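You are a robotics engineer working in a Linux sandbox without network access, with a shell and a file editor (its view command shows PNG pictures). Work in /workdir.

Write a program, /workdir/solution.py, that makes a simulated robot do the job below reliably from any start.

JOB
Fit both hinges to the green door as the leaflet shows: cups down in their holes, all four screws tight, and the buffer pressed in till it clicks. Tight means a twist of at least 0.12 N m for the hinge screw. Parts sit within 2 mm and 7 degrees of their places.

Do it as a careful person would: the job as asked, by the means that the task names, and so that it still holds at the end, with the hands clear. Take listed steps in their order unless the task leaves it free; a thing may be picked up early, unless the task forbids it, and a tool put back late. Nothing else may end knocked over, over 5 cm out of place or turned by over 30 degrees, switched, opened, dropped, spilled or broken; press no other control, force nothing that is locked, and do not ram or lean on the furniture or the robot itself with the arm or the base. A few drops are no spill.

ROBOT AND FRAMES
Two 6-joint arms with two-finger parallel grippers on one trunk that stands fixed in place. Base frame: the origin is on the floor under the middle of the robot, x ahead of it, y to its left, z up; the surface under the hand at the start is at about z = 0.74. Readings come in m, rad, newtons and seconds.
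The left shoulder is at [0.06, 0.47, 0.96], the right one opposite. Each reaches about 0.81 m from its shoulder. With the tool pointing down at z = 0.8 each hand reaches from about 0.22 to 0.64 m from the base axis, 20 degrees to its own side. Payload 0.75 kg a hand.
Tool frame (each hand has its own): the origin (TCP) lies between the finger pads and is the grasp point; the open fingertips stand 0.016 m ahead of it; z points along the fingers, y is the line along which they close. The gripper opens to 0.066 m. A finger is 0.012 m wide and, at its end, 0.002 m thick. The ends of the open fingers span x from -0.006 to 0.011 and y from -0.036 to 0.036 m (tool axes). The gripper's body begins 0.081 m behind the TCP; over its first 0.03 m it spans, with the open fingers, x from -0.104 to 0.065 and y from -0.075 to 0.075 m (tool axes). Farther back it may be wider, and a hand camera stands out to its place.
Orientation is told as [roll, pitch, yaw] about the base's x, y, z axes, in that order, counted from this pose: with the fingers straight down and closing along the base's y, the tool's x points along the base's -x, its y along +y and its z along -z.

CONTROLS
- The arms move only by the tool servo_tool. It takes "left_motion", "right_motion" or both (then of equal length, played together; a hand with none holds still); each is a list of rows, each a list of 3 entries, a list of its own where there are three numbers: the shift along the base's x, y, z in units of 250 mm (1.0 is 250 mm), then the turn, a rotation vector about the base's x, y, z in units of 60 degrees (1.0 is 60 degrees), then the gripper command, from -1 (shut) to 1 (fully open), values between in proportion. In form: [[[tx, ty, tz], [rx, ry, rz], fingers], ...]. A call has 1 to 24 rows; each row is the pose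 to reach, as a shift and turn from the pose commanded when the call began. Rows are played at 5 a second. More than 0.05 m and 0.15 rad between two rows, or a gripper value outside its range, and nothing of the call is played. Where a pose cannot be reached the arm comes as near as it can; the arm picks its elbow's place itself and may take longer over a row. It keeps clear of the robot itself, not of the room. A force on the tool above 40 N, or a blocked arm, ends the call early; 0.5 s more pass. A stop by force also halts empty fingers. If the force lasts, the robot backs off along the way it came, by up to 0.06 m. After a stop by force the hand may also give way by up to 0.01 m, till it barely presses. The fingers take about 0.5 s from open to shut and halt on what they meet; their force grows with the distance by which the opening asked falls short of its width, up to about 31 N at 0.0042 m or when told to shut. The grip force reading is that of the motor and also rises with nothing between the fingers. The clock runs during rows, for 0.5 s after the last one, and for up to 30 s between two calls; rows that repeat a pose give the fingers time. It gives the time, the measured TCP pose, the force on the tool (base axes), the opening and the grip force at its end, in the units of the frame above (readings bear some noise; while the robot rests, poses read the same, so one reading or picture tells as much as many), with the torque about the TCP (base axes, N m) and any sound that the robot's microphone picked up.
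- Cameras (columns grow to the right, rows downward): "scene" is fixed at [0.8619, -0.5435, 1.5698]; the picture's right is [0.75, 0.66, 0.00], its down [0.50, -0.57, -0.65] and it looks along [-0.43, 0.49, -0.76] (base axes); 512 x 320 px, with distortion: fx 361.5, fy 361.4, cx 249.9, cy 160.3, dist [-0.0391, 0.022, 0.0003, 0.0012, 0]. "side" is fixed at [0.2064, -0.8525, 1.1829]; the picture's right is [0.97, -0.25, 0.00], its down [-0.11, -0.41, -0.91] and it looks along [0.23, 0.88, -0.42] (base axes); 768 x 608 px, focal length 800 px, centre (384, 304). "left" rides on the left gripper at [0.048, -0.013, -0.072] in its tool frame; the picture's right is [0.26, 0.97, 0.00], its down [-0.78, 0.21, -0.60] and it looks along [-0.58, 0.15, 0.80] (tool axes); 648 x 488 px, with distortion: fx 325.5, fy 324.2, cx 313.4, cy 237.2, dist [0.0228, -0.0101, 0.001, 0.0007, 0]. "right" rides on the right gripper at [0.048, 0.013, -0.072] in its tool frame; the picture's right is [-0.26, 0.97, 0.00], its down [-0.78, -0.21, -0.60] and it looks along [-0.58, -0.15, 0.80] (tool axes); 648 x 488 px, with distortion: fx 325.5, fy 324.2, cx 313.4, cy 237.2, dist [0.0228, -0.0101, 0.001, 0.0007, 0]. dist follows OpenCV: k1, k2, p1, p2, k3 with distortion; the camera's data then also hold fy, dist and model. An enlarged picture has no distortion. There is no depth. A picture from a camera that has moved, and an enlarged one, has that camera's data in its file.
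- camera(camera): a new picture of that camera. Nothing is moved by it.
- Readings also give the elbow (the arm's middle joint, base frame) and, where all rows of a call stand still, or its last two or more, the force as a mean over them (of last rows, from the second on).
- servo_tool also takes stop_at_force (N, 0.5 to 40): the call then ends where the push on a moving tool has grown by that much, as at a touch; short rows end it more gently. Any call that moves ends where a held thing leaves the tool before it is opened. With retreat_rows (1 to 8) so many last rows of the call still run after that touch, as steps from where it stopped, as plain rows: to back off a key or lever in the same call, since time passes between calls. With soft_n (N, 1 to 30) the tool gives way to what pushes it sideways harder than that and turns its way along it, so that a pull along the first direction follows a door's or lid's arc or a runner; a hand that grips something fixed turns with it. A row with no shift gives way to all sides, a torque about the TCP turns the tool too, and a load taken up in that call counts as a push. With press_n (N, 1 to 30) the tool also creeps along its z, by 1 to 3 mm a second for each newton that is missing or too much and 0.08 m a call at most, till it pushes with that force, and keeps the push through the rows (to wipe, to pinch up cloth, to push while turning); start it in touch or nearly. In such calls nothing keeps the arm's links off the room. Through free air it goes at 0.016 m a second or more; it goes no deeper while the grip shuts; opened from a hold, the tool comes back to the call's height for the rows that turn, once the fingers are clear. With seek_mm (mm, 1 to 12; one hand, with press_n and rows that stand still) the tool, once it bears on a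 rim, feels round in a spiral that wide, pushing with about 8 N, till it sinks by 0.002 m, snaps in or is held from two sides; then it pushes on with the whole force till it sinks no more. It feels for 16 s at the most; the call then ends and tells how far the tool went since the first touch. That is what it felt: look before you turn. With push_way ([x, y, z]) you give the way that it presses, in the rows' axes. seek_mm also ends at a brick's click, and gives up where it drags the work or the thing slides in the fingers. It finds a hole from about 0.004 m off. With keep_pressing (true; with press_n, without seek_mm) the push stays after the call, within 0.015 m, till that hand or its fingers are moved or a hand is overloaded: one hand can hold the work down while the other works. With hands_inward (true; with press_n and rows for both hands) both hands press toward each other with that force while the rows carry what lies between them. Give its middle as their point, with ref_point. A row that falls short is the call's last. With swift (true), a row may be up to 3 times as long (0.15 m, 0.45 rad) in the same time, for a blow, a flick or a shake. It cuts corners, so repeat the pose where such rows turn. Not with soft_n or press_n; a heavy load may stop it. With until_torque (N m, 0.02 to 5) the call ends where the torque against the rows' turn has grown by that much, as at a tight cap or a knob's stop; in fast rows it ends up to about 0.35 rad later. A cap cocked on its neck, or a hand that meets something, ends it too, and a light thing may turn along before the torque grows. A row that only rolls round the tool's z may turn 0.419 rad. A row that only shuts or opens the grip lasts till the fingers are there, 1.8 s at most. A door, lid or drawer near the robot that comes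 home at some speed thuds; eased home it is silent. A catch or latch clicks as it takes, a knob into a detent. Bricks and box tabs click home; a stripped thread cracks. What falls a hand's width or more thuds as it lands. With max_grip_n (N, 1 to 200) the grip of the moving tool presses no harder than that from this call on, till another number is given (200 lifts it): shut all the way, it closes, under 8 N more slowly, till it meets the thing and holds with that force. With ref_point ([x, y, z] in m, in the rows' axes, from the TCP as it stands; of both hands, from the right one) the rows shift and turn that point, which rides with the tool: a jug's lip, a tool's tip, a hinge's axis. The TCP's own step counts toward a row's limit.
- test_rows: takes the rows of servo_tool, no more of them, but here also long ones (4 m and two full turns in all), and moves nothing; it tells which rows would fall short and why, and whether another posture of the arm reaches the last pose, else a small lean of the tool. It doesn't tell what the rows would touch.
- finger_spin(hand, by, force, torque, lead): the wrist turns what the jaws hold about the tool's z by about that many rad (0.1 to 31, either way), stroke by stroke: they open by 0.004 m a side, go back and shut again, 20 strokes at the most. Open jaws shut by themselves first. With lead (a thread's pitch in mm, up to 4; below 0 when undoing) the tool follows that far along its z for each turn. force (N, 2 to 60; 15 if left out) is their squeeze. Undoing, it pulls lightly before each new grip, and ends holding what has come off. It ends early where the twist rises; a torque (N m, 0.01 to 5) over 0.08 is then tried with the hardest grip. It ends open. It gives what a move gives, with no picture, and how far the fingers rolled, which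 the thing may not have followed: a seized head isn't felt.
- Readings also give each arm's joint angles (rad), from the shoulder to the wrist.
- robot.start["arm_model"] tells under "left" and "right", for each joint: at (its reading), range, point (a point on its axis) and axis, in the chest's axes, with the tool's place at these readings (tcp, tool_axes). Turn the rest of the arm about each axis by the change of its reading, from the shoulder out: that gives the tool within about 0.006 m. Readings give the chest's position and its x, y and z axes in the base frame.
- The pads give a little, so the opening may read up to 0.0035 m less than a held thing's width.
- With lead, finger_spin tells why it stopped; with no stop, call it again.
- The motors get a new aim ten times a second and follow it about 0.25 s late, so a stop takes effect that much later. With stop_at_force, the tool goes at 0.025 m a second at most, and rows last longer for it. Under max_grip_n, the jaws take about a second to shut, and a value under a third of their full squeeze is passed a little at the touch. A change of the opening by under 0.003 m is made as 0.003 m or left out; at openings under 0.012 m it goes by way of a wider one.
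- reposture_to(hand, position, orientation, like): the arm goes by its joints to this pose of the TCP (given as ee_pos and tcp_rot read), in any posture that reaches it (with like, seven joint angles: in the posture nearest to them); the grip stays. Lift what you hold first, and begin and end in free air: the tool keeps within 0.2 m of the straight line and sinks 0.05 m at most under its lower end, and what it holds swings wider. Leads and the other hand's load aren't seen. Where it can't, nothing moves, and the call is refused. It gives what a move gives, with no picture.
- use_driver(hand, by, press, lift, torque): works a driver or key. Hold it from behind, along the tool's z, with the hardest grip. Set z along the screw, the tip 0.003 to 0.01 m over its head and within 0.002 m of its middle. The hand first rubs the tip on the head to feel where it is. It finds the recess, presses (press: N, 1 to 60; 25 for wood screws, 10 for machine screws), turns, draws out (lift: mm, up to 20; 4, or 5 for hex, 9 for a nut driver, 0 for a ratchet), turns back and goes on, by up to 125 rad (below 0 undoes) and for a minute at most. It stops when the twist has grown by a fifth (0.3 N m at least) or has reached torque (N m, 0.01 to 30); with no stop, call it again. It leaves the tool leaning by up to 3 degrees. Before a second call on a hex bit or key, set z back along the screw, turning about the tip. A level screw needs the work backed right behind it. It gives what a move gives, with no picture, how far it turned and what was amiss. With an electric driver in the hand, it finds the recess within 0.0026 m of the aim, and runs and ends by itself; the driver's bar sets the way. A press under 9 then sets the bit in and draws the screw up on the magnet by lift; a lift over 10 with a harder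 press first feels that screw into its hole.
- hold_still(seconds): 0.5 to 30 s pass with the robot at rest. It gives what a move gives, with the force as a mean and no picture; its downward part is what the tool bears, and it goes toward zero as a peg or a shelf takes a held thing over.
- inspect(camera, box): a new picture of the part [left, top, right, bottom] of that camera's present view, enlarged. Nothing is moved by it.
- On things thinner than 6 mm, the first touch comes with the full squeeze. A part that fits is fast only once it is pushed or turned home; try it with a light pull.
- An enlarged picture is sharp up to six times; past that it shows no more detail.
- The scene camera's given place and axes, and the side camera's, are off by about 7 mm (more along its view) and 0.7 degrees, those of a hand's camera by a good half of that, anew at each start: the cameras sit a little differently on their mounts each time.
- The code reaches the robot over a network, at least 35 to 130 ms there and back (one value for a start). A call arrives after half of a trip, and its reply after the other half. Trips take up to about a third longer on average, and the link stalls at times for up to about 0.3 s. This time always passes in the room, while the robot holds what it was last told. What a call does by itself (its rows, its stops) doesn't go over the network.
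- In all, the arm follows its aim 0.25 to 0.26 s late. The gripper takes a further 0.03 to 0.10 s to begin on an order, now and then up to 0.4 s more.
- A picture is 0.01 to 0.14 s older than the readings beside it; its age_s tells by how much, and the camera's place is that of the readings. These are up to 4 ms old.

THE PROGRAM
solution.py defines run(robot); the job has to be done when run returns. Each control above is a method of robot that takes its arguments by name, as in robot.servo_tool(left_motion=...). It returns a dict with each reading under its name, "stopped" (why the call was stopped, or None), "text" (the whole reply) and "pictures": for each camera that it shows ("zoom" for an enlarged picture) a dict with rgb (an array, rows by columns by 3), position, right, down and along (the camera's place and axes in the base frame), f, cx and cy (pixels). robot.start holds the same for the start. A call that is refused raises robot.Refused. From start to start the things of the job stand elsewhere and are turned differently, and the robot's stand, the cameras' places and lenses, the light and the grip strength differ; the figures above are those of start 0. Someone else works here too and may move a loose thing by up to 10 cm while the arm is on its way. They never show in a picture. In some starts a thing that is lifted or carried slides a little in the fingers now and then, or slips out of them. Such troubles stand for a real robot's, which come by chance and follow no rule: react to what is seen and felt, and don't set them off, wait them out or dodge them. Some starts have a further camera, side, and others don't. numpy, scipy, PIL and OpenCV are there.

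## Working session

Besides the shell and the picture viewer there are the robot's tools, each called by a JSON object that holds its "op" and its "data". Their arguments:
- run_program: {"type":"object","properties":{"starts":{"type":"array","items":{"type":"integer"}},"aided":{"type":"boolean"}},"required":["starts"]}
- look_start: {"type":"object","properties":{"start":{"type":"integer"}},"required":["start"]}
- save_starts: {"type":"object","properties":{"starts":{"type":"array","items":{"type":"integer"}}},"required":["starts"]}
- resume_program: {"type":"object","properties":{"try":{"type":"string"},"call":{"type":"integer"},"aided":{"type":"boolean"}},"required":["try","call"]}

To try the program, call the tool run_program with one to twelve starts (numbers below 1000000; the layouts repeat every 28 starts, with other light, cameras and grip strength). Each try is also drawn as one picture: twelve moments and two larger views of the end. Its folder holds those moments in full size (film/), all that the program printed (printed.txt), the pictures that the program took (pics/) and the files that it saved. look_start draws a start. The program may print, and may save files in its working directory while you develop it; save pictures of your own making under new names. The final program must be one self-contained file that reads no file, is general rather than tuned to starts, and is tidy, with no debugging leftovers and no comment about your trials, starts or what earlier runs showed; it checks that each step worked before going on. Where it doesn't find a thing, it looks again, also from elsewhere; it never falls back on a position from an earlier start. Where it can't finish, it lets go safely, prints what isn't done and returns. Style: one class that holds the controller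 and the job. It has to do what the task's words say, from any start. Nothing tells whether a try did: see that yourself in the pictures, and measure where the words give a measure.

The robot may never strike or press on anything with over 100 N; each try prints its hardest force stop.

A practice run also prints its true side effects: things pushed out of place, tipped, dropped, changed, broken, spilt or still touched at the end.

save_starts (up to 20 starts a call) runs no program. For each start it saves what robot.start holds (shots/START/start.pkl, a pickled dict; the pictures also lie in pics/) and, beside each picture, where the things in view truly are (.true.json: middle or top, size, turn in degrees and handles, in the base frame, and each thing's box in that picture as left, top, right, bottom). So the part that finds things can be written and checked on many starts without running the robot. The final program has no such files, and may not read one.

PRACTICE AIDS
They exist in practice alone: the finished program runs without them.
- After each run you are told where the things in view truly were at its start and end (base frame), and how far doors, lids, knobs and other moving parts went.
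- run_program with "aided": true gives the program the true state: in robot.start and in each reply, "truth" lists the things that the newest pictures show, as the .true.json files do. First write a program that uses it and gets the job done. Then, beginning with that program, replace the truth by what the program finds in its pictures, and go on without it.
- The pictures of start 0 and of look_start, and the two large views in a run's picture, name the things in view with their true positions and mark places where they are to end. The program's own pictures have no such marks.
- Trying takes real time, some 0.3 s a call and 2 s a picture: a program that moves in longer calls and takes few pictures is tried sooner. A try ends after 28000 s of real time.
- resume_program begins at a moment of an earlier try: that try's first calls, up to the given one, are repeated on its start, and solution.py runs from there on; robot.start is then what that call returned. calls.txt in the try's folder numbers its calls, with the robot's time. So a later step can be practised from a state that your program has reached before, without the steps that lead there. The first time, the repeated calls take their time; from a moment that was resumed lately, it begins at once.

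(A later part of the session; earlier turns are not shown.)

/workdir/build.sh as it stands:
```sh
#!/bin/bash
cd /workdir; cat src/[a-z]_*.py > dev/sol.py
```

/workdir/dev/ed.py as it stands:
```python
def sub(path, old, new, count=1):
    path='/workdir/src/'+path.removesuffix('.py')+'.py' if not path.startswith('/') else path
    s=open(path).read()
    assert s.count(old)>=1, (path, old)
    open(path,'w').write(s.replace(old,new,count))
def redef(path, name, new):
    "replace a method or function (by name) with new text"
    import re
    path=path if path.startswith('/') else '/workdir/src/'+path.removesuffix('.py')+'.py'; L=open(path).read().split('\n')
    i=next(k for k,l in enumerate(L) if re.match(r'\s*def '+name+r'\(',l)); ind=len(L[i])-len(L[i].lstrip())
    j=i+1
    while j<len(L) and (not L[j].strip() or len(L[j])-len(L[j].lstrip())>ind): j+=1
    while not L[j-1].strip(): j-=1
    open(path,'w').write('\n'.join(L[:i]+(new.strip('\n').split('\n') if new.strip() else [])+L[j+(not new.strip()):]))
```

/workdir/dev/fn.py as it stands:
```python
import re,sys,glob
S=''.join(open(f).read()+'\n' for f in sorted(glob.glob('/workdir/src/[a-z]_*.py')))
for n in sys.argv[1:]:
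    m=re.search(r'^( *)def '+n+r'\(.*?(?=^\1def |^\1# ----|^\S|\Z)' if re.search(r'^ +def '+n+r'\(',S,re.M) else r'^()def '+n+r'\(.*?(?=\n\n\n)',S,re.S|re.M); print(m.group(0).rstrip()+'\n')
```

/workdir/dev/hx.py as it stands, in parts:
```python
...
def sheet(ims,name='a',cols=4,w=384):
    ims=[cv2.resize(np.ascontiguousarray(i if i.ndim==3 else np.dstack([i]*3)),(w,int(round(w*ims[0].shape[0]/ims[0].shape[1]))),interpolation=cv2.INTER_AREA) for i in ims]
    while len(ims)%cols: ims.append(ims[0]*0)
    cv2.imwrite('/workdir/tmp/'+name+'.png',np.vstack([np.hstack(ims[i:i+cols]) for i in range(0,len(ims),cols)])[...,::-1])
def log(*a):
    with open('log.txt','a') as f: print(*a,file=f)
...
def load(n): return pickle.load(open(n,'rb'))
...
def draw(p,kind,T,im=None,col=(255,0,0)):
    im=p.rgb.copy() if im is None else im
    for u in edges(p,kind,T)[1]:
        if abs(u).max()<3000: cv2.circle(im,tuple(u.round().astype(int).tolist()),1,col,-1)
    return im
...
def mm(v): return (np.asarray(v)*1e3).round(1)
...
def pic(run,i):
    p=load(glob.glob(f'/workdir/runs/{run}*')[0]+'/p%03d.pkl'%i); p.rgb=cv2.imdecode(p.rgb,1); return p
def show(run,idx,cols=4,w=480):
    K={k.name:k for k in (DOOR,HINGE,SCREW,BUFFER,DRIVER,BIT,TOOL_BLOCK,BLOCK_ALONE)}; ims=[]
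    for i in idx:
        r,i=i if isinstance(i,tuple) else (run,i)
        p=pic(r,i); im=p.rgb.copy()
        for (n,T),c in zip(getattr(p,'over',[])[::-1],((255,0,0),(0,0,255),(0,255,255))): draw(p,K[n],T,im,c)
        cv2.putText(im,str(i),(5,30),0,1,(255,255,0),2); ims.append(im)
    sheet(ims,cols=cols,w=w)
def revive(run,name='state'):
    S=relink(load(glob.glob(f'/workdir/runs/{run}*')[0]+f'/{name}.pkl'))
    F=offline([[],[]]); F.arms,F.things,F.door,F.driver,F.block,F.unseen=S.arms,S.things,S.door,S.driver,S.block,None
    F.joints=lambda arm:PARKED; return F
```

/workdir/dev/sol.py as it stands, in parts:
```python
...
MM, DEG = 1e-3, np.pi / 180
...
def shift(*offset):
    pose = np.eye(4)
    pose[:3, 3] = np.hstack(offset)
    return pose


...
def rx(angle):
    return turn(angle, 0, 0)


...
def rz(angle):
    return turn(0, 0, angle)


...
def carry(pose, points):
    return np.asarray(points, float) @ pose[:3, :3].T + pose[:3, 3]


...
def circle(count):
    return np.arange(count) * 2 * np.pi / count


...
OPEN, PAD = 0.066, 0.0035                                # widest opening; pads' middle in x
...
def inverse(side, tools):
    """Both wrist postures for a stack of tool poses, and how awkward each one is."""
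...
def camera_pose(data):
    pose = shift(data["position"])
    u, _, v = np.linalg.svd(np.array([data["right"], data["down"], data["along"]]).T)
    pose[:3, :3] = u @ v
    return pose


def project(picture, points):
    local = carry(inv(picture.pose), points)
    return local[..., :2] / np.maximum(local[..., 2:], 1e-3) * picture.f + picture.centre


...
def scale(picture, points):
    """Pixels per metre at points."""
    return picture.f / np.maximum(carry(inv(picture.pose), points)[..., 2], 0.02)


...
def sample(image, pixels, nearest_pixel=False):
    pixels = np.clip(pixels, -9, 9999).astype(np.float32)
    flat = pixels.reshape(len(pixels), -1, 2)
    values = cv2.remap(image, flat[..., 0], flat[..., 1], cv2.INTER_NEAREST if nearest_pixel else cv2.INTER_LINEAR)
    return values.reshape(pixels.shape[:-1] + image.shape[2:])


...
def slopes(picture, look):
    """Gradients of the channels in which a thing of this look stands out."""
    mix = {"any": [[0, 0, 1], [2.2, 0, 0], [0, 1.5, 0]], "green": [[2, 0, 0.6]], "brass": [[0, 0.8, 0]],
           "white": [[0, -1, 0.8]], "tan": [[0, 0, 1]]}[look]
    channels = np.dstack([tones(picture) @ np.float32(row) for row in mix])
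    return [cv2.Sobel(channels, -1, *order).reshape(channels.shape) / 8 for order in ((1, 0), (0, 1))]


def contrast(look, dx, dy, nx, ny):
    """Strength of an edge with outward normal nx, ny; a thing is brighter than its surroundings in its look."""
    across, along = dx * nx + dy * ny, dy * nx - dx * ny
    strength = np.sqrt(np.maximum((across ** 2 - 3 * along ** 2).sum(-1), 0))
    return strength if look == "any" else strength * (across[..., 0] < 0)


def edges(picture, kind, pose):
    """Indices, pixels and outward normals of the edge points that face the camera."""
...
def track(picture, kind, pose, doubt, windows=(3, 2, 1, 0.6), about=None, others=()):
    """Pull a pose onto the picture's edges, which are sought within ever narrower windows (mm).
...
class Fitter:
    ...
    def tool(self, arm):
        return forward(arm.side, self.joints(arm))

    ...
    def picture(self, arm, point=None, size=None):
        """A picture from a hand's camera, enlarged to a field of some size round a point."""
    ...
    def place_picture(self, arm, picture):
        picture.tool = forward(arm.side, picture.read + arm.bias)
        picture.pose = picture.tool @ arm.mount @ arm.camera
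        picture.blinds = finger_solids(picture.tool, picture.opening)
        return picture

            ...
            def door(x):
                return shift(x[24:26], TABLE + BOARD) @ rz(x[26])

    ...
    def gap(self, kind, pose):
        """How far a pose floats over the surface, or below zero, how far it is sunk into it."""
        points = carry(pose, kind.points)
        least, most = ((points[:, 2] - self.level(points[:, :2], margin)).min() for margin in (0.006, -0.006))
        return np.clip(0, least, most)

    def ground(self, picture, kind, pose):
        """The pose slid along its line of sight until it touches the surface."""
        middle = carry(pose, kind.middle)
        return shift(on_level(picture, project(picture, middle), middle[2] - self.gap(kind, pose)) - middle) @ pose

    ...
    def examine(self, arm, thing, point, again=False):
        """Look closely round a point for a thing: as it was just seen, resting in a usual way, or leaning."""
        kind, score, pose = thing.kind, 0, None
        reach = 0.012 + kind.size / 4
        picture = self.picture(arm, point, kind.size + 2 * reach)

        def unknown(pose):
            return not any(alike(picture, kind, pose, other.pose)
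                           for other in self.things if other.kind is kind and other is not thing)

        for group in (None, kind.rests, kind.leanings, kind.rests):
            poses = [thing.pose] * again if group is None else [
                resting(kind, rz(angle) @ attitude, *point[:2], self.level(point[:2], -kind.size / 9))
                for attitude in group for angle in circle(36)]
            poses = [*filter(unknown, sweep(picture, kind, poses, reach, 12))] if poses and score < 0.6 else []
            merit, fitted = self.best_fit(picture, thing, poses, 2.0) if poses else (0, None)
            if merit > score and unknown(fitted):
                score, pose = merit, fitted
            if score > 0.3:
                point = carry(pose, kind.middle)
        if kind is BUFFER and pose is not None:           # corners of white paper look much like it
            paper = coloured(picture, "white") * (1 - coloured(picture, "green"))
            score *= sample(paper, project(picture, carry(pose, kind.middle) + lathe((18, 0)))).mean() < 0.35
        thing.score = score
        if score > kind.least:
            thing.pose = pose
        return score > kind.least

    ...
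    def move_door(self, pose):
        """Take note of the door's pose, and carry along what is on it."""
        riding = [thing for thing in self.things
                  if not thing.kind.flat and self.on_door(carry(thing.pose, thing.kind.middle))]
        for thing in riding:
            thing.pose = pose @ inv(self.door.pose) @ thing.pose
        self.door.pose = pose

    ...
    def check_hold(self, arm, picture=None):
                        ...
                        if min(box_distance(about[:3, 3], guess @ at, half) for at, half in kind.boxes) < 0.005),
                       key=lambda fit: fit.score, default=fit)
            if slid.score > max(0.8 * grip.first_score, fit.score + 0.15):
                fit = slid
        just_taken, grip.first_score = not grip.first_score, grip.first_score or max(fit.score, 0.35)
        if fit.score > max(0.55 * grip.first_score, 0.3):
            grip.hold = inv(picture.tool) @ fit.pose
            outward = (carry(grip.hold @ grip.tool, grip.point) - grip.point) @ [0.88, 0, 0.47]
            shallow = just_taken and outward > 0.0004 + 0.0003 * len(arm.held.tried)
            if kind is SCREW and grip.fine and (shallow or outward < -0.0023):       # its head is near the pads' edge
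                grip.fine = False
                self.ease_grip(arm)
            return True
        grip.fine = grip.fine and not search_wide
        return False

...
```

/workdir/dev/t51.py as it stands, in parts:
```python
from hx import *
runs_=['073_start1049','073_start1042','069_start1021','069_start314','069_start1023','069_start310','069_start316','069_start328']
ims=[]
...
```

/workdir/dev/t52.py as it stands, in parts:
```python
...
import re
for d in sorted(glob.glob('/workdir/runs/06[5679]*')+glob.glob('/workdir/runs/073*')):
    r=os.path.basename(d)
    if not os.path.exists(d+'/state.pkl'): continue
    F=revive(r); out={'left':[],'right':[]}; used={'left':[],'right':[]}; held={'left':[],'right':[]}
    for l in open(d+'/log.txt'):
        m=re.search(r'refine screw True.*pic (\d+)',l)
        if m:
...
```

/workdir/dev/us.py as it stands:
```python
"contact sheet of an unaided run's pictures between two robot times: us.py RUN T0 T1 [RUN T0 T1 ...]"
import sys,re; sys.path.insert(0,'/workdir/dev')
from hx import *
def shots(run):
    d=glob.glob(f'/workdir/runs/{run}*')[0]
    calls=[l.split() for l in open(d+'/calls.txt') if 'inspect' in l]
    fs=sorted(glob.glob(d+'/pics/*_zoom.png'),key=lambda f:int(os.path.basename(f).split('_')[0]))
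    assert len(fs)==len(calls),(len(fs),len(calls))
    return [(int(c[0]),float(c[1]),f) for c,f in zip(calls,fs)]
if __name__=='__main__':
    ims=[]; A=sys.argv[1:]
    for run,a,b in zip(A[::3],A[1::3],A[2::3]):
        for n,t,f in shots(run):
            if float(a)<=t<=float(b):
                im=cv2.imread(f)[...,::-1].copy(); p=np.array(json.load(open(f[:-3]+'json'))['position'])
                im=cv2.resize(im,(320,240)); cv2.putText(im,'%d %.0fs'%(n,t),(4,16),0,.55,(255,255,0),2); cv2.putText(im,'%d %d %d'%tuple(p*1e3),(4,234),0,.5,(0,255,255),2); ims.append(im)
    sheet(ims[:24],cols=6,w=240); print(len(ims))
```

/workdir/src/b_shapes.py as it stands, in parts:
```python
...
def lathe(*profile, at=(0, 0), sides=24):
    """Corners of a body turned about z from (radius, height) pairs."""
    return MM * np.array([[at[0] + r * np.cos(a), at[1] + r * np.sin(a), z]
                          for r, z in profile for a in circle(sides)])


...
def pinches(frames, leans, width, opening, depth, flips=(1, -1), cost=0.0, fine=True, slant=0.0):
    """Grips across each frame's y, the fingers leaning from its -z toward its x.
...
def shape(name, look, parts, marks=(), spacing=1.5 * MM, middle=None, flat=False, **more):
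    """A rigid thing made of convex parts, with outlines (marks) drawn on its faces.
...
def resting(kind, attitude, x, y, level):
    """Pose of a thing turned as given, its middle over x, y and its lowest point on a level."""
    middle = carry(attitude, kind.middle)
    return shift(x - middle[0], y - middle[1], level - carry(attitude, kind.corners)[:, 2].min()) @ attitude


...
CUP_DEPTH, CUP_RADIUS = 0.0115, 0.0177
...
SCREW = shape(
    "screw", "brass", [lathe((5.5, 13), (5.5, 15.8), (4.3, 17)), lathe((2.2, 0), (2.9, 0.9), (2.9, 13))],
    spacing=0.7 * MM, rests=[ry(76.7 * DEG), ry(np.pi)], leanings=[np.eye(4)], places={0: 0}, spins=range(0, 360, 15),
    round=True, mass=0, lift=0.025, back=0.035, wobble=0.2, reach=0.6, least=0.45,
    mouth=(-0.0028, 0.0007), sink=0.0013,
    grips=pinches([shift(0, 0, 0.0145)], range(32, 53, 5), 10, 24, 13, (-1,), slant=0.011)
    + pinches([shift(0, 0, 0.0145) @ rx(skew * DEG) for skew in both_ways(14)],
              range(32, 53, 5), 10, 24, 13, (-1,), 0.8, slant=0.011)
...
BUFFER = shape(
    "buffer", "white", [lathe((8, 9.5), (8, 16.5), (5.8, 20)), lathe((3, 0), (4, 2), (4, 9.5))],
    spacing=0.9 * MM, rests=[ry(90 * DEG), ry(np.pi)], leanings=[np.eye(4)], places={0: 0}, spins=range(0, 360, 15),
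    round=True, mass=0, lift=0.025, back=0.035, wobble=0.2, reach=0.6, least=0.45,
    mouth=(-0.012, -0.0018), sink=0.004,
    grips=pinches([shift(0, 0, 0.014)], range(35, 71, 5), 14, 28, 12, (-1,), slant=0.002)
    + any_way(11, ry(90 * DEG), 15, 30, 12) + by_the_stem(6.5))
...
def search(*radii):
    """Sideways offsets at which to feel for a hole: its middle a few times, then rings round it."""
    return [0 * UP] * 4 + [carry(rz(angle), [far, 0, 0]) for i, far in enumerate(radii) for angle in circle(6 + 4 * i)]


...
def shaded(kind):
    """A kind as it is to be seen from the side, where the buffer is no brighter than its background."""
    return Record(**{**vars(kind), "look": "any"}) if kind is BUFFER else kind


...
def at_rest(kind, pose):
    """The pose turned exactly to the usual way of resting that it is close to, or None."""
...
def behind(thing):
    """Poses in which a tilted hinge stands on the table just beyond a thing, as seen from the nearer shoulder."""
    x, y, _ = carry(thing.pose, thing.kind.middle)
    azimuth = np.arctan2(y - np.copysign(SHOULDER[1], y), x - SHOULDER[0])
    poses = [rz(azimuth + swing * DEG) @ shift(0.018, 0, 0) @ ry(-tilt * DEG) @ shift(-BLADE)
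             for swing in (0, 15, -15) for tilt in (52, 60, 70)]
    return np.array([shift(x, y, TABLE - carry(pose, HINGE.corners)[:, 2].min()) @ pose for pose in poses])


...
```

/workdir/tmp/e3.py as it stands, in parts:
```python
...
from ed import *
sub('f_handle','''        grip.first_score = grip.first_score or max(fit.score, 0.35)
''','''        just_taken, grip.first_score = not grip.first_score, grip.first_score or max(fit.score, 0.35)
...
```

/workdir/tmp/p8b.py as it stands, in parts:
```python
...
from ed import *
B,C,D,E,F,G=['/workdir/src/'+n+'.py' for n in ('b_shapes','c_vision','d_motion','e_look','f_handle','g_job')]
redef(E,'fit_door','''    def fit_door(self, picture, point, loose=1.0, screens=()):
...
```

```bash
cd /workdir; python dev/fn.py shape lathe sweep; cd dev; cat > t53.py <<'E'
from hx import *
import re,pickle
D=[]
for d in sorted(glob.glob('/workdir/runs/06[5679]*')+glob.glob('/workdir/runs/073*')):
    r=os.path.basename(d)
    if not os.path.exists(d+'/state.pkl'): continue
    F=revive(r); n=0
    for l in open(d+'/log.txt'):
        m=re.search(r'refine screw True.*pic (\d+)',l)
        if m and n<8:
            p=pic(r,int(m[1])); T=p.over[-1][1]
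            if abs(T[2,2]-np.cos(76.7*DEG))>.1 or abs(F.gap(SCREW,T))>.006: continue
            T0=F.ground(p,SCREW,at_rest(SCREW,T)); n+=1
            fit=track(p,SCREW,T0,[.003,.003,.15,.01,.01,.0001],np.array([3,2,1.3,.8,.6,.6])*SCREW.reach)
            idx,px,nm=edges(p,SCREW,fit.pose); dots=np.median(scale(p,carry(fit.pose,SCREW.points[idx])))
            steps=np.arange(-.8,.81,.04)*MM*dots
            probes=px[:,None]+steps[:,None]*nm[:,None]
            st=contrast('brass',*(sample(q,probes) for q in slopes(p,'brass')),nm[:,:1,None],nm[:,1:,None])
            ok=st.max(1)>.016; off=steps[st.argmax(1)]/dots/MM
            D.append((r,SCREW.points[idx][ok]*1e3,off[ok],SCREW.outward[idx][ok],fit.score))
P=np.vstack([d[1] for d in D]); off=np.hstack([d[2] for d in D]); rad=norm(P[:,:2],axis=1)
for name,sel in (('tip',P[:,2]<.1),('tip chamfer',(P[:,2]>.1)&(P[:,2]<1)),('shank',(P[:,2]>1.5)&(P[:,2]<12.5)),('under',(abs(P[:,2]-13)<.05)&(rad>5)),('head',(P[:,2]>13.1)&(P[:,2]<15.7)),('shoulder',abs(P[:,2]-15.8)<.05),('top',P[:,2]>16.9)):
    print(name,sel.sum(),np.percentile(off[sel],[25,50,75]).round(2))
print(len(D),np.mean([d[4] for d in D]))
E
python t53.py
```

```text
def shape(name, look, parts, marks=(), spacing=1.5 * MM, middle=None, flat=False, **more):
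    """A rigid thing made of convex parts, with outlines (marks) drawn on its faces.

    Its edges are kept as points with their direction and the normals of the two faces there.
    """
    rows, planes = [], []

    def add(a, b, first, second, outward, sharp):
        count = max(1, round(norm(b - a) / spacing))
        along = (b - a) / norm(b - a)
        outward = outward - along * (outward @ along)
        rows.extend(np.r_[a + (b - a) * (i + 0.5) / count, along, first, second, outward / norm(outward), sharp]
                    for i in range(count))

    for part in parts:
        hull = ConvexHull(part)
        planes.append(np.unique(hull.equations.round(6), axis=0))
        for i, (corners, neighbours) in enumerate(zip(hull.simplices, hull.neighbors)):
            for k, j in enumerate(neighbours):
                first, second = hull.equations[[i, j], :3]
                a, b = part[np.delete(corners, k)]
                if j > i and first @ second < 0.9999:
                    add(a, b, first, second, a - part.mean(0), look != "brass" and first @ second < 0.5)
    for outline, normal in marks:
        for a, b in zip(outline, np.roll(outline, -1, 0)):
            add(a, b, normal, normal, outline.mean(0) - a, True)
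    rows, corners = np.array(rows), np.vstack(parts)
    far = ((rows[:, :3] - rows[:, :3].mean(0)) ** 2).sum(1)
    hull = [rows[0, :3]]
    for _ in range(40):
        hull.append(rows[norm(rows[:, None, :3] - hull, axis=2).min(1).argmax(), :3])
    return Record(name=name, look=look, flat=flat, spacing=spacing, parts=parts, marks=list(marks), planes=planes,
                  corners=corners, hull=np.array(hull), size=norm(np.ptp(corners, axis=0)),
                  points=rows[:, :3], along=rows[:, 3:6], first=rows[:, 6:9], second=rows[:, 9:12],
                  outward=rows[:, 12:15], sharp=rows[:, 15] > 0, weights=0.5 + 0.5 * far / far.mean(),
                  middle=np.array(middle) * MM if middle else (corners.min(0) + corners.max(0)) / 2,
                  boxes=[(shift((p.min(0) + p.max(0)) / 2), np.ptp(p, axis=0) / 2) for p in parts], **more)

def lathe(*profile, at=(0, 0), sides=24):
    """Corners of a body turned about z from (radius, height) pairs."""
    return MM * np.array([[at[0] + r * np.cos(a), at[1] + r * np.sin(a), z]
                          for r, z in profile for a in circle(sides)])

def sweep(picture, kind, poses, reach, keep=4):
    """Slide each pose on its level to where its edges fit best, and return the best few."""
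    dots = scale(picture, carry(poses[0], kind.middle))
    factor = min(1, 130 / kind.size / dots, 1 / (0.3 * MM * dots))
    small = Record(rgb=cv2.resize(picture.rgb, None, fx=factor, fy=factor, interpolation=cv2.INTER_AREA),
                   f=picture.f * factor, centre=(picture.centre + 0.5) * factor - 0.5, pose=picture.pose, cache={})
    rows, columns = small.rgb.shape[:2]
    shown, pad, maps = cv2.resize(unhindered(picture), (columns, rows)) > 0.99, int(reach * dots * factor) + 1, []
    for angle in circle(16):
        edge = contrast(kind.look, *slopes(small, kind.look), np.cos(angle), np.sin(angle)) * shown
        edge = cv2.dilate(np.minimum(edge / 0.06, 1).astype(np.float32), np.ones((3, 3)))
        maps.append(np.pad(edge - 0.7 * cv2.blur(edge, (15, 15)), pad))
    results = []
    for pose in poses:
        index, pixels, normals = (part[::len(part) // 180 + 1] for part in edges(small, kind, pose))
        angles = np.round(np.arctan2(normals[:, 1], normals[:, 0]) * 8 / np.pi).astype(int) % 16
        groups = np.zeros(len(index), int)
        if kind is HINGE:                                 # its arm and its cup both have to fit, along and across
            along = np.diff(project(small, carry(pose, [[0, 0, 0], [0, 0, 0.07]])), axis=0)[0]
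            groups = 2 * (kind.points[index, 2] > 0.016) + (abs(normals @ along) > 0.7 * norm(along))
        counts, votes = np.bincount(groups, minlength=1), np.zeros((4, 2 * pad + 1, 2 * pad + 1), np.float32)
        for (x, y), angle, group in zip(np.round(pixels).astype(int).tolist(), angles, groups):
            if 0 <= x < columns and 0 <= y < rows:
                votes[group] += maps[angle][y:y + 2 * pad + 1, x:x + 2 * pad + 1]
        shares = np.sqrt(np.maximum(votes[:len(counts)] / (counts[:, None, None] + 1), 0))
        _, best, _, at = cv2.minMaxLoc(np.average(shares, 0, np.sqrt(counts) + 1e-9))
        middle = carry(pose, kind.middle)
        moved = on_level(small, project(small, middle) + at - pad, middle[2])
        results.append((best, shift(moved - middle) @ pose))
    return [pose for _, pose in sorted(results, key=lambda result: -result[0])[:keep]]

tip 1130 [-0.4  -0.32 -0.2 ]
tip chamfer 1214 [-0.52 -0.36 -0.28]
shank 4708 [-0.24 -0.04  0.04]
under 3089 [-0.24 -0.08  0.04]
head 1476 [-0.44 -0.24 -0.08]
shoulder 1343 [-0.4  -0.24 -0.12]
top 2303 [-0.12 -0.04  0.  ]
204 0.7061395715249652
```

```bash
cd /workdir/dev; cat > t54.py <<'E'
from hx import *
import re
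D=[]
for d in sorted(glob.glob('/workdir/runs/06[5679]*')+glob.glob('/workdir/runs/073*')):
    r=os.path.basename(d)
    if not os.path.exists(d+'/state.pkl'): continue
    F=revive(r); n=0
    L=[m for l in open(d+'/log.txt') for m in [re.search(r'refine screw True.*pic (\d+)',l)] if m]
    for m in L[::max(1,len(L)//4)]:
        p=pic(r,int(m[1])); T=p.over[-1][1]
        if abs(T[2,2]-np.cos(76.7*DEG))>.1 or abs(F.gap(SCREW,T))>.006: continue
        D.append((p,F.ground(p,SCREW,at_rest(SCREW,T))))
W=np.array([3,2,1.3,.8,.6])*SCREW.reach
def model(x):
    hr,zu,zs,tr,zt,pr,z0,zc,sr=x
    return shape('screw','brass',[lathe((hr,zu),(hr,zs),(tr,zt)),lathe((pr,z0),(sr,zc),(sr,zu))],spacing=.7*MM)
def ev(x,free=False):
    K=model(x)
    s=np.mean([track(p,K,T,[.003,.003,.15,.005,.005,.0002],W).score for p,T in D])
    if not free: return s
    g=[(carry(track(p,K,T,[.003,.003,.15,.01,.01,.01],W).pose,SCREW.middle)-carry(T,SCREW.middle))[2]*1e3 for p,T in D]
    return '%.3f bias %.2f sd %.2f'%(s,np.median(g),1.48*np.median(abs(g-np.median(g))))
x=np.array([5.5,13,15.8,4.3,17,2.2,0,.9,2.9]); print(len(D),ev(x,True),flush=True)
x=np.array([5.3,13,15.7,4.3,17,2.,.3,1.2,2.85]); print(ev(x,True),flush=True); best=ev(x)
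for it in range(2):
    for k in range(9):
        for s in (1,-1):
            y=x.copy(); y[k]+=s*(.2 if k in (2,3,5,7) else .1); v=ev(y)
            if v>best+.001: x,best=y,v; break
    print(x,ev(x,True),flush=True)
E
time python t54.py
```

```text
115 0.720 bias -3.16 sd 0.79
0.863 bias -0.48 sd 0.81
[ 5.3  13.1  15.7   4.1  17.    2.    0.2   1.4   2.75] 0.889 bias 0.07 sd 0.94
[ 5.3  13.1  15.7   4.1  17.    2.    0.2   1.4   2.75] 0.889 bias 0.07 sd 0.94
real	1m32.204s
user	1m37.567s
sys	0m2.120s
```

```bash
cd /workdir; python - <<'E'
import sys; sys.path.insert(0,'/workdir/dev')
from ed import *
sub('b_shapes','''"screw", "brass", [lathe((5.5, 13), (5.5, 15.8), (4.3, 17)), lathe((2.2, 0), (2.9, 0.9), (2.9, 13))],''',
'''"screw", "brass", [lathe((5.3, 13.1), (5.3, 15.7), (4.1, 17)), lathe((2, 0.2), (2.75, 1.4), (2.75, 13.1))],''')
E
./build.sh; cd dev; cat > t55.py <<'E'
from hx import *
import re
R=[];B=[]
for d in sorted(glob.glob('/workdir/runs/06[5679]*')+glob.glob('/workdir/runs/073*')):
    r=os.path.basename(d)
    if not os.path.exists(d+'/state.pkl'): continue
    F=revive(r); g=None; fine=False; miss=None
    for l in open(d+'/log.txt'):
        if ' grip ' in l and 'FAIL' not in l: fine='grip screw' in l and ' fine ' in l; g=None
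        m=re.search(r'refine screw True.*pic (\d+)',l)
        if m and fine and g is None:
            p=pic(r,int(m[1])); g=F.gap(SCREW,p.over[-1][1])*1e3
        m=re.search(r' dab \[(.*?)\]',l)
        if m: miss=np.array(m[1].split(),float)
        m=re.search(r'hold True.*\[(.*?)\] \[(.*?)\].*pic (\d+)',l)
        if m and fine and g is not None:
            x=np.array(m[2].split(),float); p=pic(r,int(m[3])); T=p.over[-1][1]; p.blinds=[]
            fit=track(p,SCREW,T,[.1,.1,.1,.002,.0007,.003],np.array([3,2,1.3,.8,.6])*.6,p.tool@shift(PAD,0,.013))
            dx=(inv(p.tool)@fit.pose-inv(p.tool)@T)@[0,0,.0145,1]*1e3
            if abs(g)<6: R.append((g,x@[.88,0,.47],dx[:3]@[.88,0,.47],x[2],dx[2],miss[2],fit.score))
            fine=False
        m=re.search(r'refine buffer True.*pic (\d+)',l)
        if m:
            p=pic(r,int(m[1])); T=p.over[-1][1]; T0=at_rest(BUFFER,T)
            if T0 is not None and abs(F.gap(BUFFER,T))<.006:
                T0=F.ground(p,BUFFER,T0); fit=track(p,shaded(BUFFER),T0,[.003,.003,.15,.01,.01,.01],np.array([3,2,1.3,.8,.6,.6])*.6)
                B.append((F.gap(BUFFER,fit.pose)*1e3,F.gap(BUFFER,T)*1e3,fit.score))
R=np.array(R); B=np.array(B)
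for lo,hi in ((-.3,1),(-1.5,-.3),(-2.5,-1.5),(-6,-2.5)):
    s=(R[:,0]>lo)&(R[:,0]<=hi); print(lo,hi,s.sum(),'gap,outward,d_out,z,dz,miss,score',np.median(R[s],0).round(2),'sd out %.2f'%R[s,1].std(),'shallow %.2f deep %.2f'%((R[s,1]>.7).mean(),(R[s,1]<-2.3).mean()))
print('buffer',len(B),np.percentile(B,[10,50,90],axis=0))
E
python t55.py
```

```text
-0.3 1 44 gap,outward,d_out,z,dz,miss,score [ 0.22  0.07  0.02  0.7  -0.04  0.55  0.8 ] sd out 0.81 shallow 0.20 deep 0.00
-1.5 -0.3 55 gap,outward,d_out,z,dz,miss,score [-1.09 -0.4   0.01  0.7  -0.35  1.3   0.79] sd out 0.92 shallow 0.05 deep 0.05
-2.5 -1.5 28 gap,outward,d_out,z,dz,miss,score [-2.02 -0.74  0.01  0.95 -0.6   2.    0.8 ] sd out 0.62 shallow 0.04 deep 0.00
-6 -2.5 19 gap,outward,d_out,z,dz,miss,score [-2.9  -0.22  0.04  2.1  -0.62  2.4   0.78] sd out 0.85 shallow 0.05 deep 0.00
buffer 43 [[-0.38 -0.05  0.77]
 [ 0.41  0.01  0.84]
 [ 1.17  1.13  0.9 ]]
```

```bash
cd /workdir; python - <<'E'
import sys; sys.path.insert(0,'/workdir/dev')
from ed import *
sub('b_shapes','''grips=pinches([shift(0, 0, 0.0145)], range''','''grips=pinches([shift(0, 0, 0.014)], range''')
sub('b_shapes','''pinches([shift(0, 0, 0.0145) @ rx(skew''','''pinches([shift(0, 0, 0.014) @ rx(skew''')
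sub('f_handle','outward > 0.0004 + 0.0003','outward > 0.0008 + 0.0003')
sub('f_handle','outward < -0.0023','outward < -0.0019')
E
./build.sh; cat runs/072_start1049/pics/$(ls runs/072_start1049/pics | grep json | sed -n 50p) | head -c 600; cd dev; cat > t56.py <<'E'
from us import *
def upic(F,run,n,arm=None):
    f={k:f for k,t,f in shots(run)}[n]; J=json.load(open(f[:-3]+'json'))
    pose=camera_pose(J)
    best=None
    for a in F.arms:
        read=pose@inv(a.camera); q,c=inverse(a.side,read[None])
        if arm and a.name!=arm: continue
        k=c[:,0].argmin()
        if best is None or c[k,0]<best[0]: best=(c[k,0],a,q[k,0])
    _,a,q=best
    p=Record(rgb=cv2.imread(f)[...,::-1].copy(),f=J['f'],centre=np.array([J['cx'],J['cy']]),pose=pose,blinds=[],cache={},read=q,opening=OPEN,tint=a.tint)
    return F.place_picture(a,p),a
if __name__=='__main__':
    F=revive('073_start1049'); F.table=F.door.pose
    S=[t for t in F.things if t.kind is SCREW]
    F.move_door(shift(.5105,-.001,.758)@rz(-1.1*DEG))
    thing=min(S,key=lambda t:norm(t.pose[:2,3]-[.606,-.09])); thing.seat=None
    st=min(S,key=lambda t:norm(t.pose[:2,3]-[.606,-.14])); st.pose=shift(0,0,.0125)@st.pose
    ims=[]; point=np.array([.620,-.131,.761])
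    for n,t,f in shots('072_start1049'):
        if not 2060<t<2460: continue
        p,a=upic(F,'072_start1049',n,'right')
        u=project(p,point)
        if not(100<u[0]<548 and 80<u[1]<408 and scale(p,point)>5000): continue
        F.picture=lambda *a:p; thing.pose=shift(point)
        t0=time.time(); r=F.examine(a,thing,point)
        print(n,r,'%.2f'%thing.score,mm(carry(thing.pose,SCREW.middle)),'tilt %.0f'%(np.arccos(thing.pose[2,2])/DEG),'%.1fs'%(time.time()-t0))
        im=draw(p,SCREW,thing.pose); cv2.putText(im,str(n),(5,30),0,1,(255,255,0),2); ims.append(im)
    sheet(ims[:16],cols=4,w=380)
E
python t56.py
```

```text
{"position": [0.5292, -0.4683, 0.9568], "right": [0.9113, 0.3764, 0.1669], "down": [0.3463, -0.9199, 0.184], "along": [0.2227, -0.1099, -0.9687], "f": 1629.4, "cx": 575.4, "cy": 1169.3, "age_s": 0.043}854 True 0.61 [ 624.7 -131.3  762.4] tilt 77 1.2s
859 False 0.24 [ 620.  -131.   769.6] tilt 0 0.9s
867 True 0.64 [ 616.5 -136.1  754.9] tilt 0 1.1s
913 False 0.45 [ 620.  -131.   769.6] tilt 0 1.9s
919 False 0.41 [ 620.  -131.   769.6] tilt 0 1.0s
926 False 0.00 [ 620.  -131.   769.6] tilt 0 1.8s
931 True 0.73 [ 623.  -133.2  759.1] tilt 77 0.7s
981 False 0.26 [ 620.  -131.   769.6] tilt 0 0.9s
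985 True 0.48 [ 610.5 -135.   759.4] tilt 77 1.2s
990 True 0.55 [ 617.1 -136.2  755. ] tilt 0 1.9s
992 True 0.66 [ 628.  -131.1  755.7] tilt 180 0.8s
1007 False 0.00 [ 620.  -131.   769.6] tilt 0 0.6s
1045 True 0.80 [ 610.3 -132.1  762.2] tilt 77 0.5s
```

View /workdir/tmp/a.png

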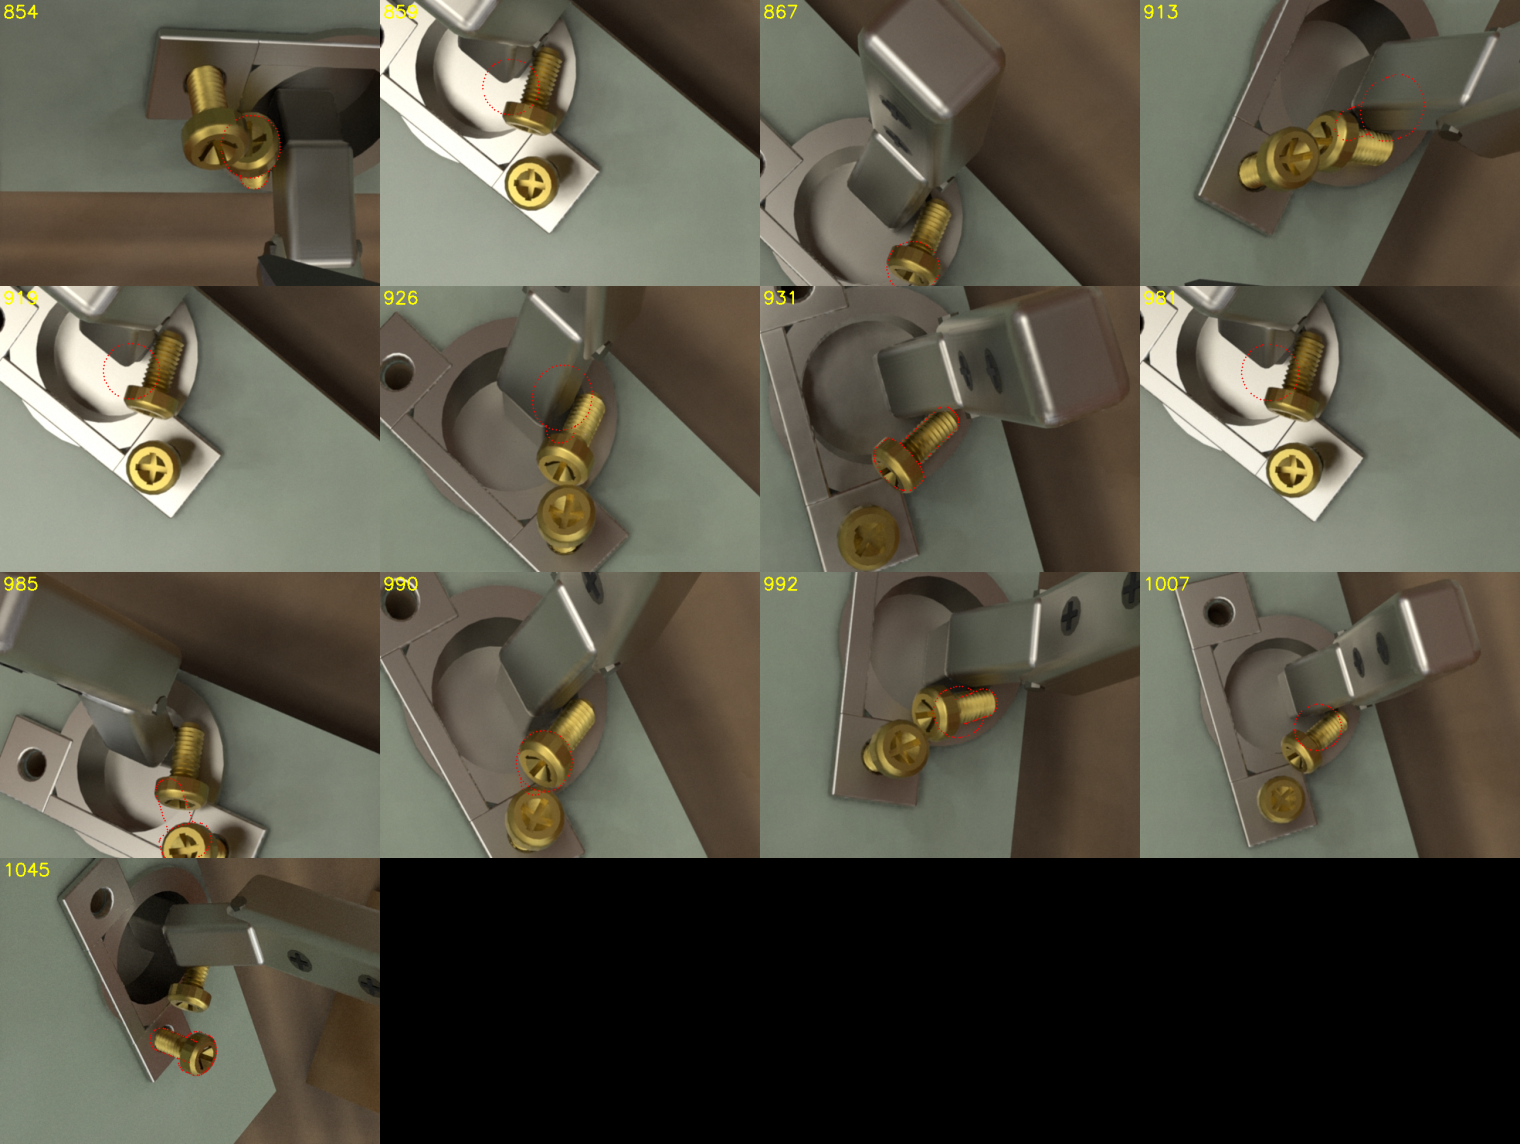

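```bash
cd /workdir; python - <<'E'
import sys; sys.path.insert(0,'/workdir/dev')
from ed import *
sub('e_look','''            poses = [thing.pose] * again if group is None else [
                resting(kind, rz(angle) @ attitude, *point[:2], self.level(point[:2], -kind.size / 9))
                for attitude in group for angle in circle(36)]
''','''            levels = {float(self.level(point[:2], margin)) for margin in margins}
            poses = [thing.pose] * again if group is None else [
                resting(kind, rz(angle) @ attitude, *point[:2], level)
                for level in levels for attitude in group for angle in circle(36)]
''')
sub('e_look','''        picture = self.picture(arm, point, kind.size + 2 * reach)

''','''        picture = self.picture(arm, point, kind.size + 2 * reach)
        margins = [-kind.size / 9] + [CUP_RADIUS] * kind.round      # by a step, a small thing may be on either level

''')
E
./build.sh; cd dev; python t56.py
```

```text
854 True 0.61 [ 624.6 -131.3  762.4] tilt 77 0.6s
859 True 0.77 [ 621.5 -133.9  762.3] tilt 77 0.7s
867 True 0.90 [ 622.3 -134.   762.3] tilt 77 1.0s
913 True 0.66 [ 622.9 -133.6  762.3] tilt 77 0.9s
919 True 0.80 [ 621.8 -134.2  762.3] tilt 77 0.9s
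926 True 0.72 [ 621.3 -134.1  762.3] tilt 77 1.0s
931 True 0.73 [ 623.  -133.2  759.1] tilt 77 1.0s
981 True 0.72 [ 621.7 -134.   762.3] tilt 77 0.9s
985 True 0.85 [ 621.4 -133.3  762.2] tilt 77 0.7s
990 True 0.83 [ 622.  -134.3  762.4] tilt 77 0.7s
992 True 0.80 [ 622.8 -133.1  762.4] tilt 77 0.7s
1007 True 0.92 [ 622.6 -133.   762.3] tilt 77 0.5s
1045 True 0.81 [ 610.3 -132.   762.2] tilt 77 0.9s
```

View /workdir/tmp/a.png

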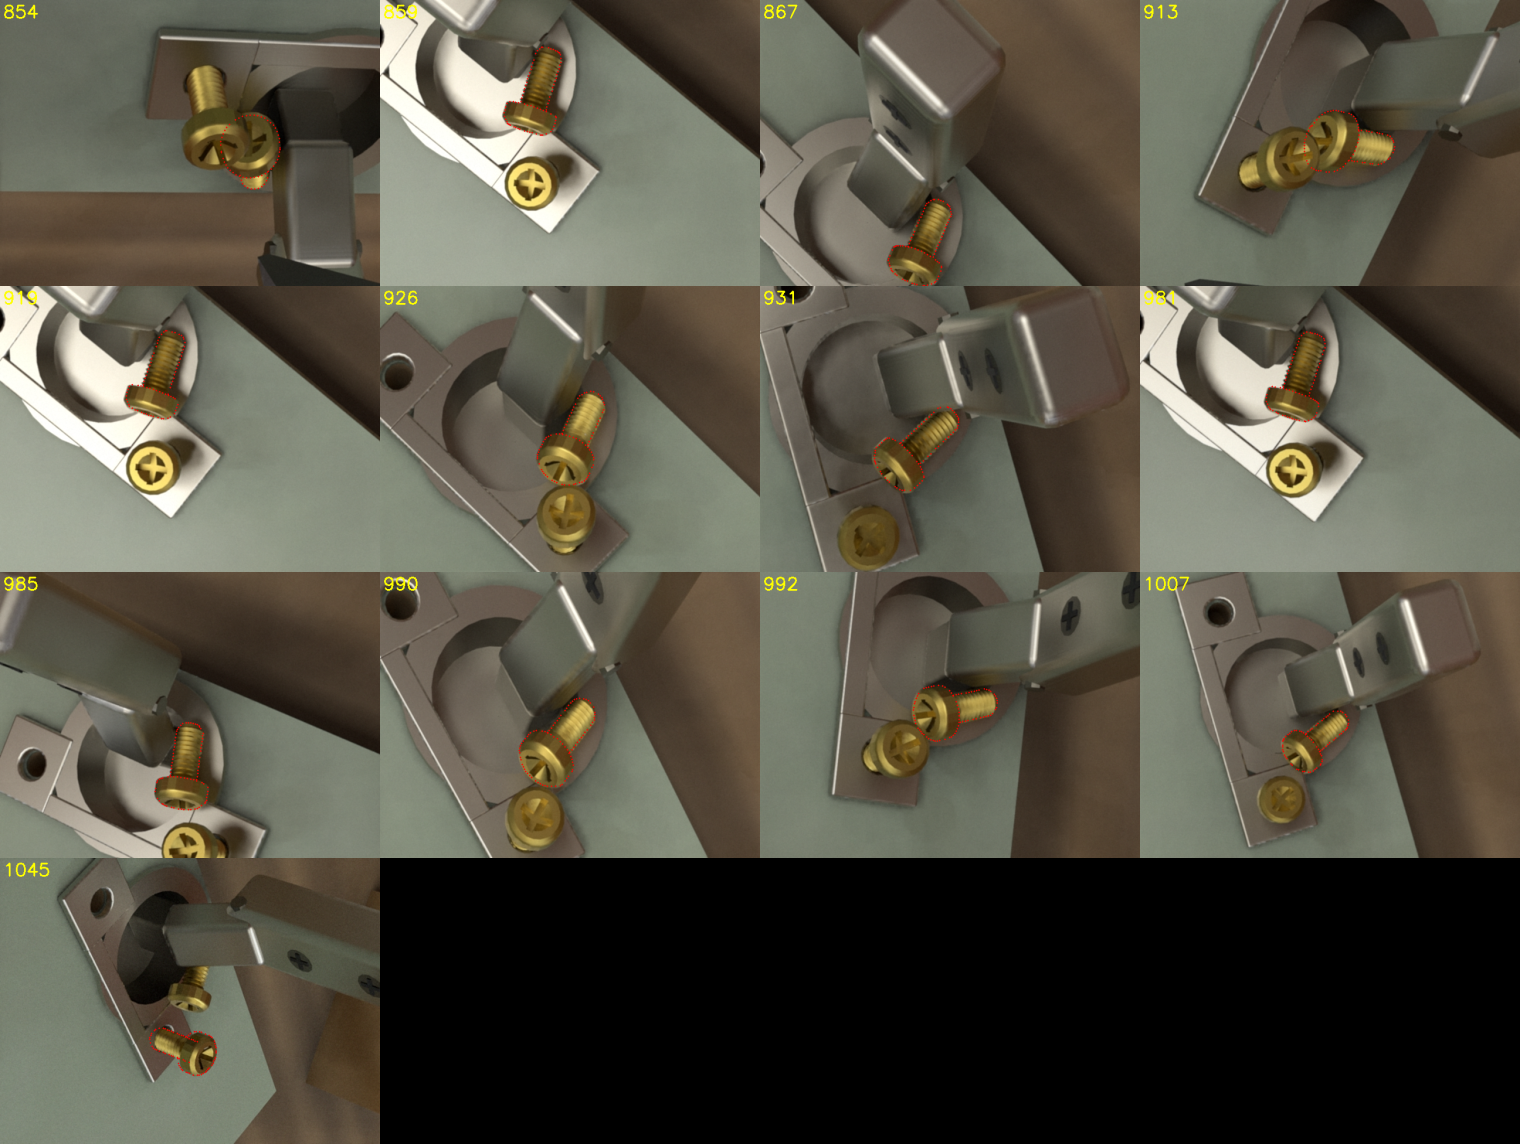

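```bash
cd /workdir/dev; sed -n 313,381p ../runs/073_start1042/log.txt | grep -v "dab\|bear" | cut -c1-170; python - <<'E'
from hx import *
show('073_start1042',[113,114,115,116,117,118,125,126,127,128,129,132],cols=4,w=380)
E
cd ..; python dev/fn.py is_orange canonical coloured
```

```text
463 STEP tighten screw 4 drive t=1055 real=1456
467 hold True 0.00 w 41.7 [-2.4  6.3  0.9] [-7.3  0.7  0.5]  pic 112
474 refine driver True 0.00 moved 1 axis 0 spin 0 pic 113
474 set down
474 grip driver left fine z [-0.   -0.91 -0.42] x [-0.  -0.4  0.9] q [ 1.1  0.8  1.1 -0.4  1.   1.3]
477 refine driver True 0.00 moved 3 axis 0 spin 0 pic 114
482    shut w 41.7
484 hold True 0.00 w 41.7 [ 0.5  0.4 -0.4] [-0.3  0.3  1. ]  pic 115
485 FAIL the driver left the fingers | ('stopped in row 6 (left hand): the held thing left the tool; the commanded pose is now the measured one', 0.0, 0.0655)
486 STEP tighten screw 4 drive t=1113 real=1525
488 take_aim False
490 examine driver [451.   7. 791.] True 0.74
490 grip driver left fine z [ 0.91  0.   -0.42] x [0.4 0.  0.9] q [ 1.1  0.9  0.9 -0.4  1.2  1.4]
492 refine driver True 0.74 moved 2 axis 0 spin -0 pic 117
498    shut w 41.7
500 hold True 0.74 w 41.7 [ 0.3  1.3 -0.5] [ 2.7  0.3 -0.1]  pic 118
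503 hold True 0.74 w 41.7 [ 0.5  0.3 -0.4] [ 1.4  0.3 -0.2]  pic 119
507 hold True 0.74 w 41.7 [ 0.7  0.9 -0.2] [ 0.3  0.2 -0.2]  pic 120
508 aim True bit 0.74 screw 0.75 [-0.2  2.1 17.2] pic 121
511 aim True bit 0.74 screw 0.75 [ 0.5  0.9 10. ] pic 122
515 aim True bit 0.74 screw 0.75 [-1.9  0.4  9.5] pic 123
523    pull -20 [ 11.7  -6.9  29.8 -28.2 -44.9  -3.3] F [4.4, -1.7, -4.1] [0.03, 0.01, -0.03]
524 STEP put the driver back stow_driver t=1187 real=1636
527 hold True 0.74 w 41.7 [ 0.6  0.2 -0.4] [-1.1  0.2  0.6]  pic 124
534 refine driver True 0.74 moved 1 axis 0 spin 0 pic 125
534 set down
534 grip driver right fine z [ 0.97  0.   -0.26] x [0.3 0.  1. ] q [ 1.   0.8  1.  -0.2  1.2  1.1]
537 refine driver False 0.74 moved 0 axis 0 spin 0 pic 126
540 examine driver [415.  -3. 791.] True 0.74
540 grip driver right fine z [ 0.91  0.   -0.42] x [0.4 0.  0.9] q [ 1.1  0.8  1.2 -0.5  1.   1.3]
543 refine driver True 0.74 moved 1 axis 0 spin 0 pic 128
549    shut w 41.7
551 hold True 0.74 w 41.7 [-0.  -0.2  0. ] [-0.7  0.3  1.3]  pic 129
555 hold True 0.74 w 41.7 [0.1 1.  0.1] [0.9 0.3 1.8]  pic 130
566 refine driver True 0.74 moved 4 axis 1 spin -0 pic 132
566 STEP set the buffer stand t=1282 real=1747
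def is_orange(picture, pose):
    """One if the driver's handle at this pose would cover mostly orange pixels, else less."""
    pixels = project(picture, carry(pose, HANDLE))
    seen = sample(unhindered(picture), pixels)
    return min(2 * seen @ sample(coloured(picture, "orange"), pixels) / max(seen.sum(), 6), 1)

def canonical(kind, pose):
    """A round thing's pose, rolled so that its x points down as far as it can."""
    return pose @ rz(np.arctan2(-pose[2, 1], -pose[2, 0])) if kind.round else pose

def coloured(picture, look):
    """How well each pixel has a large thing's colour, judged against the table's."""
    a, b, v = np.moveaxis(tones(picture) - picture.tint, 2, 0)
    mask = {"green": (a > 0.2) & (v > -0.3), "white": (a > 0.06) & (b < -0.1) & (v > -0.1),
            "orange": (a < -0.35) & (b > 0.3), "yellow": (a > -0.3) & (b > 0.55),
            "tan": (abs(a) < 0.08) * (abs(b - 0.06) < 0.12) * np.clip(v / 0.4, 0, 1)}[look].astype(np.float32)
    if look == "orange":                                  # the handle's black pads count as well
        mask = cv2.morphologyEx(cv2.medianBlur(mask, 5), cv2.MORPH_CLOSE, np.ones((31, 31)))
    return mask
```

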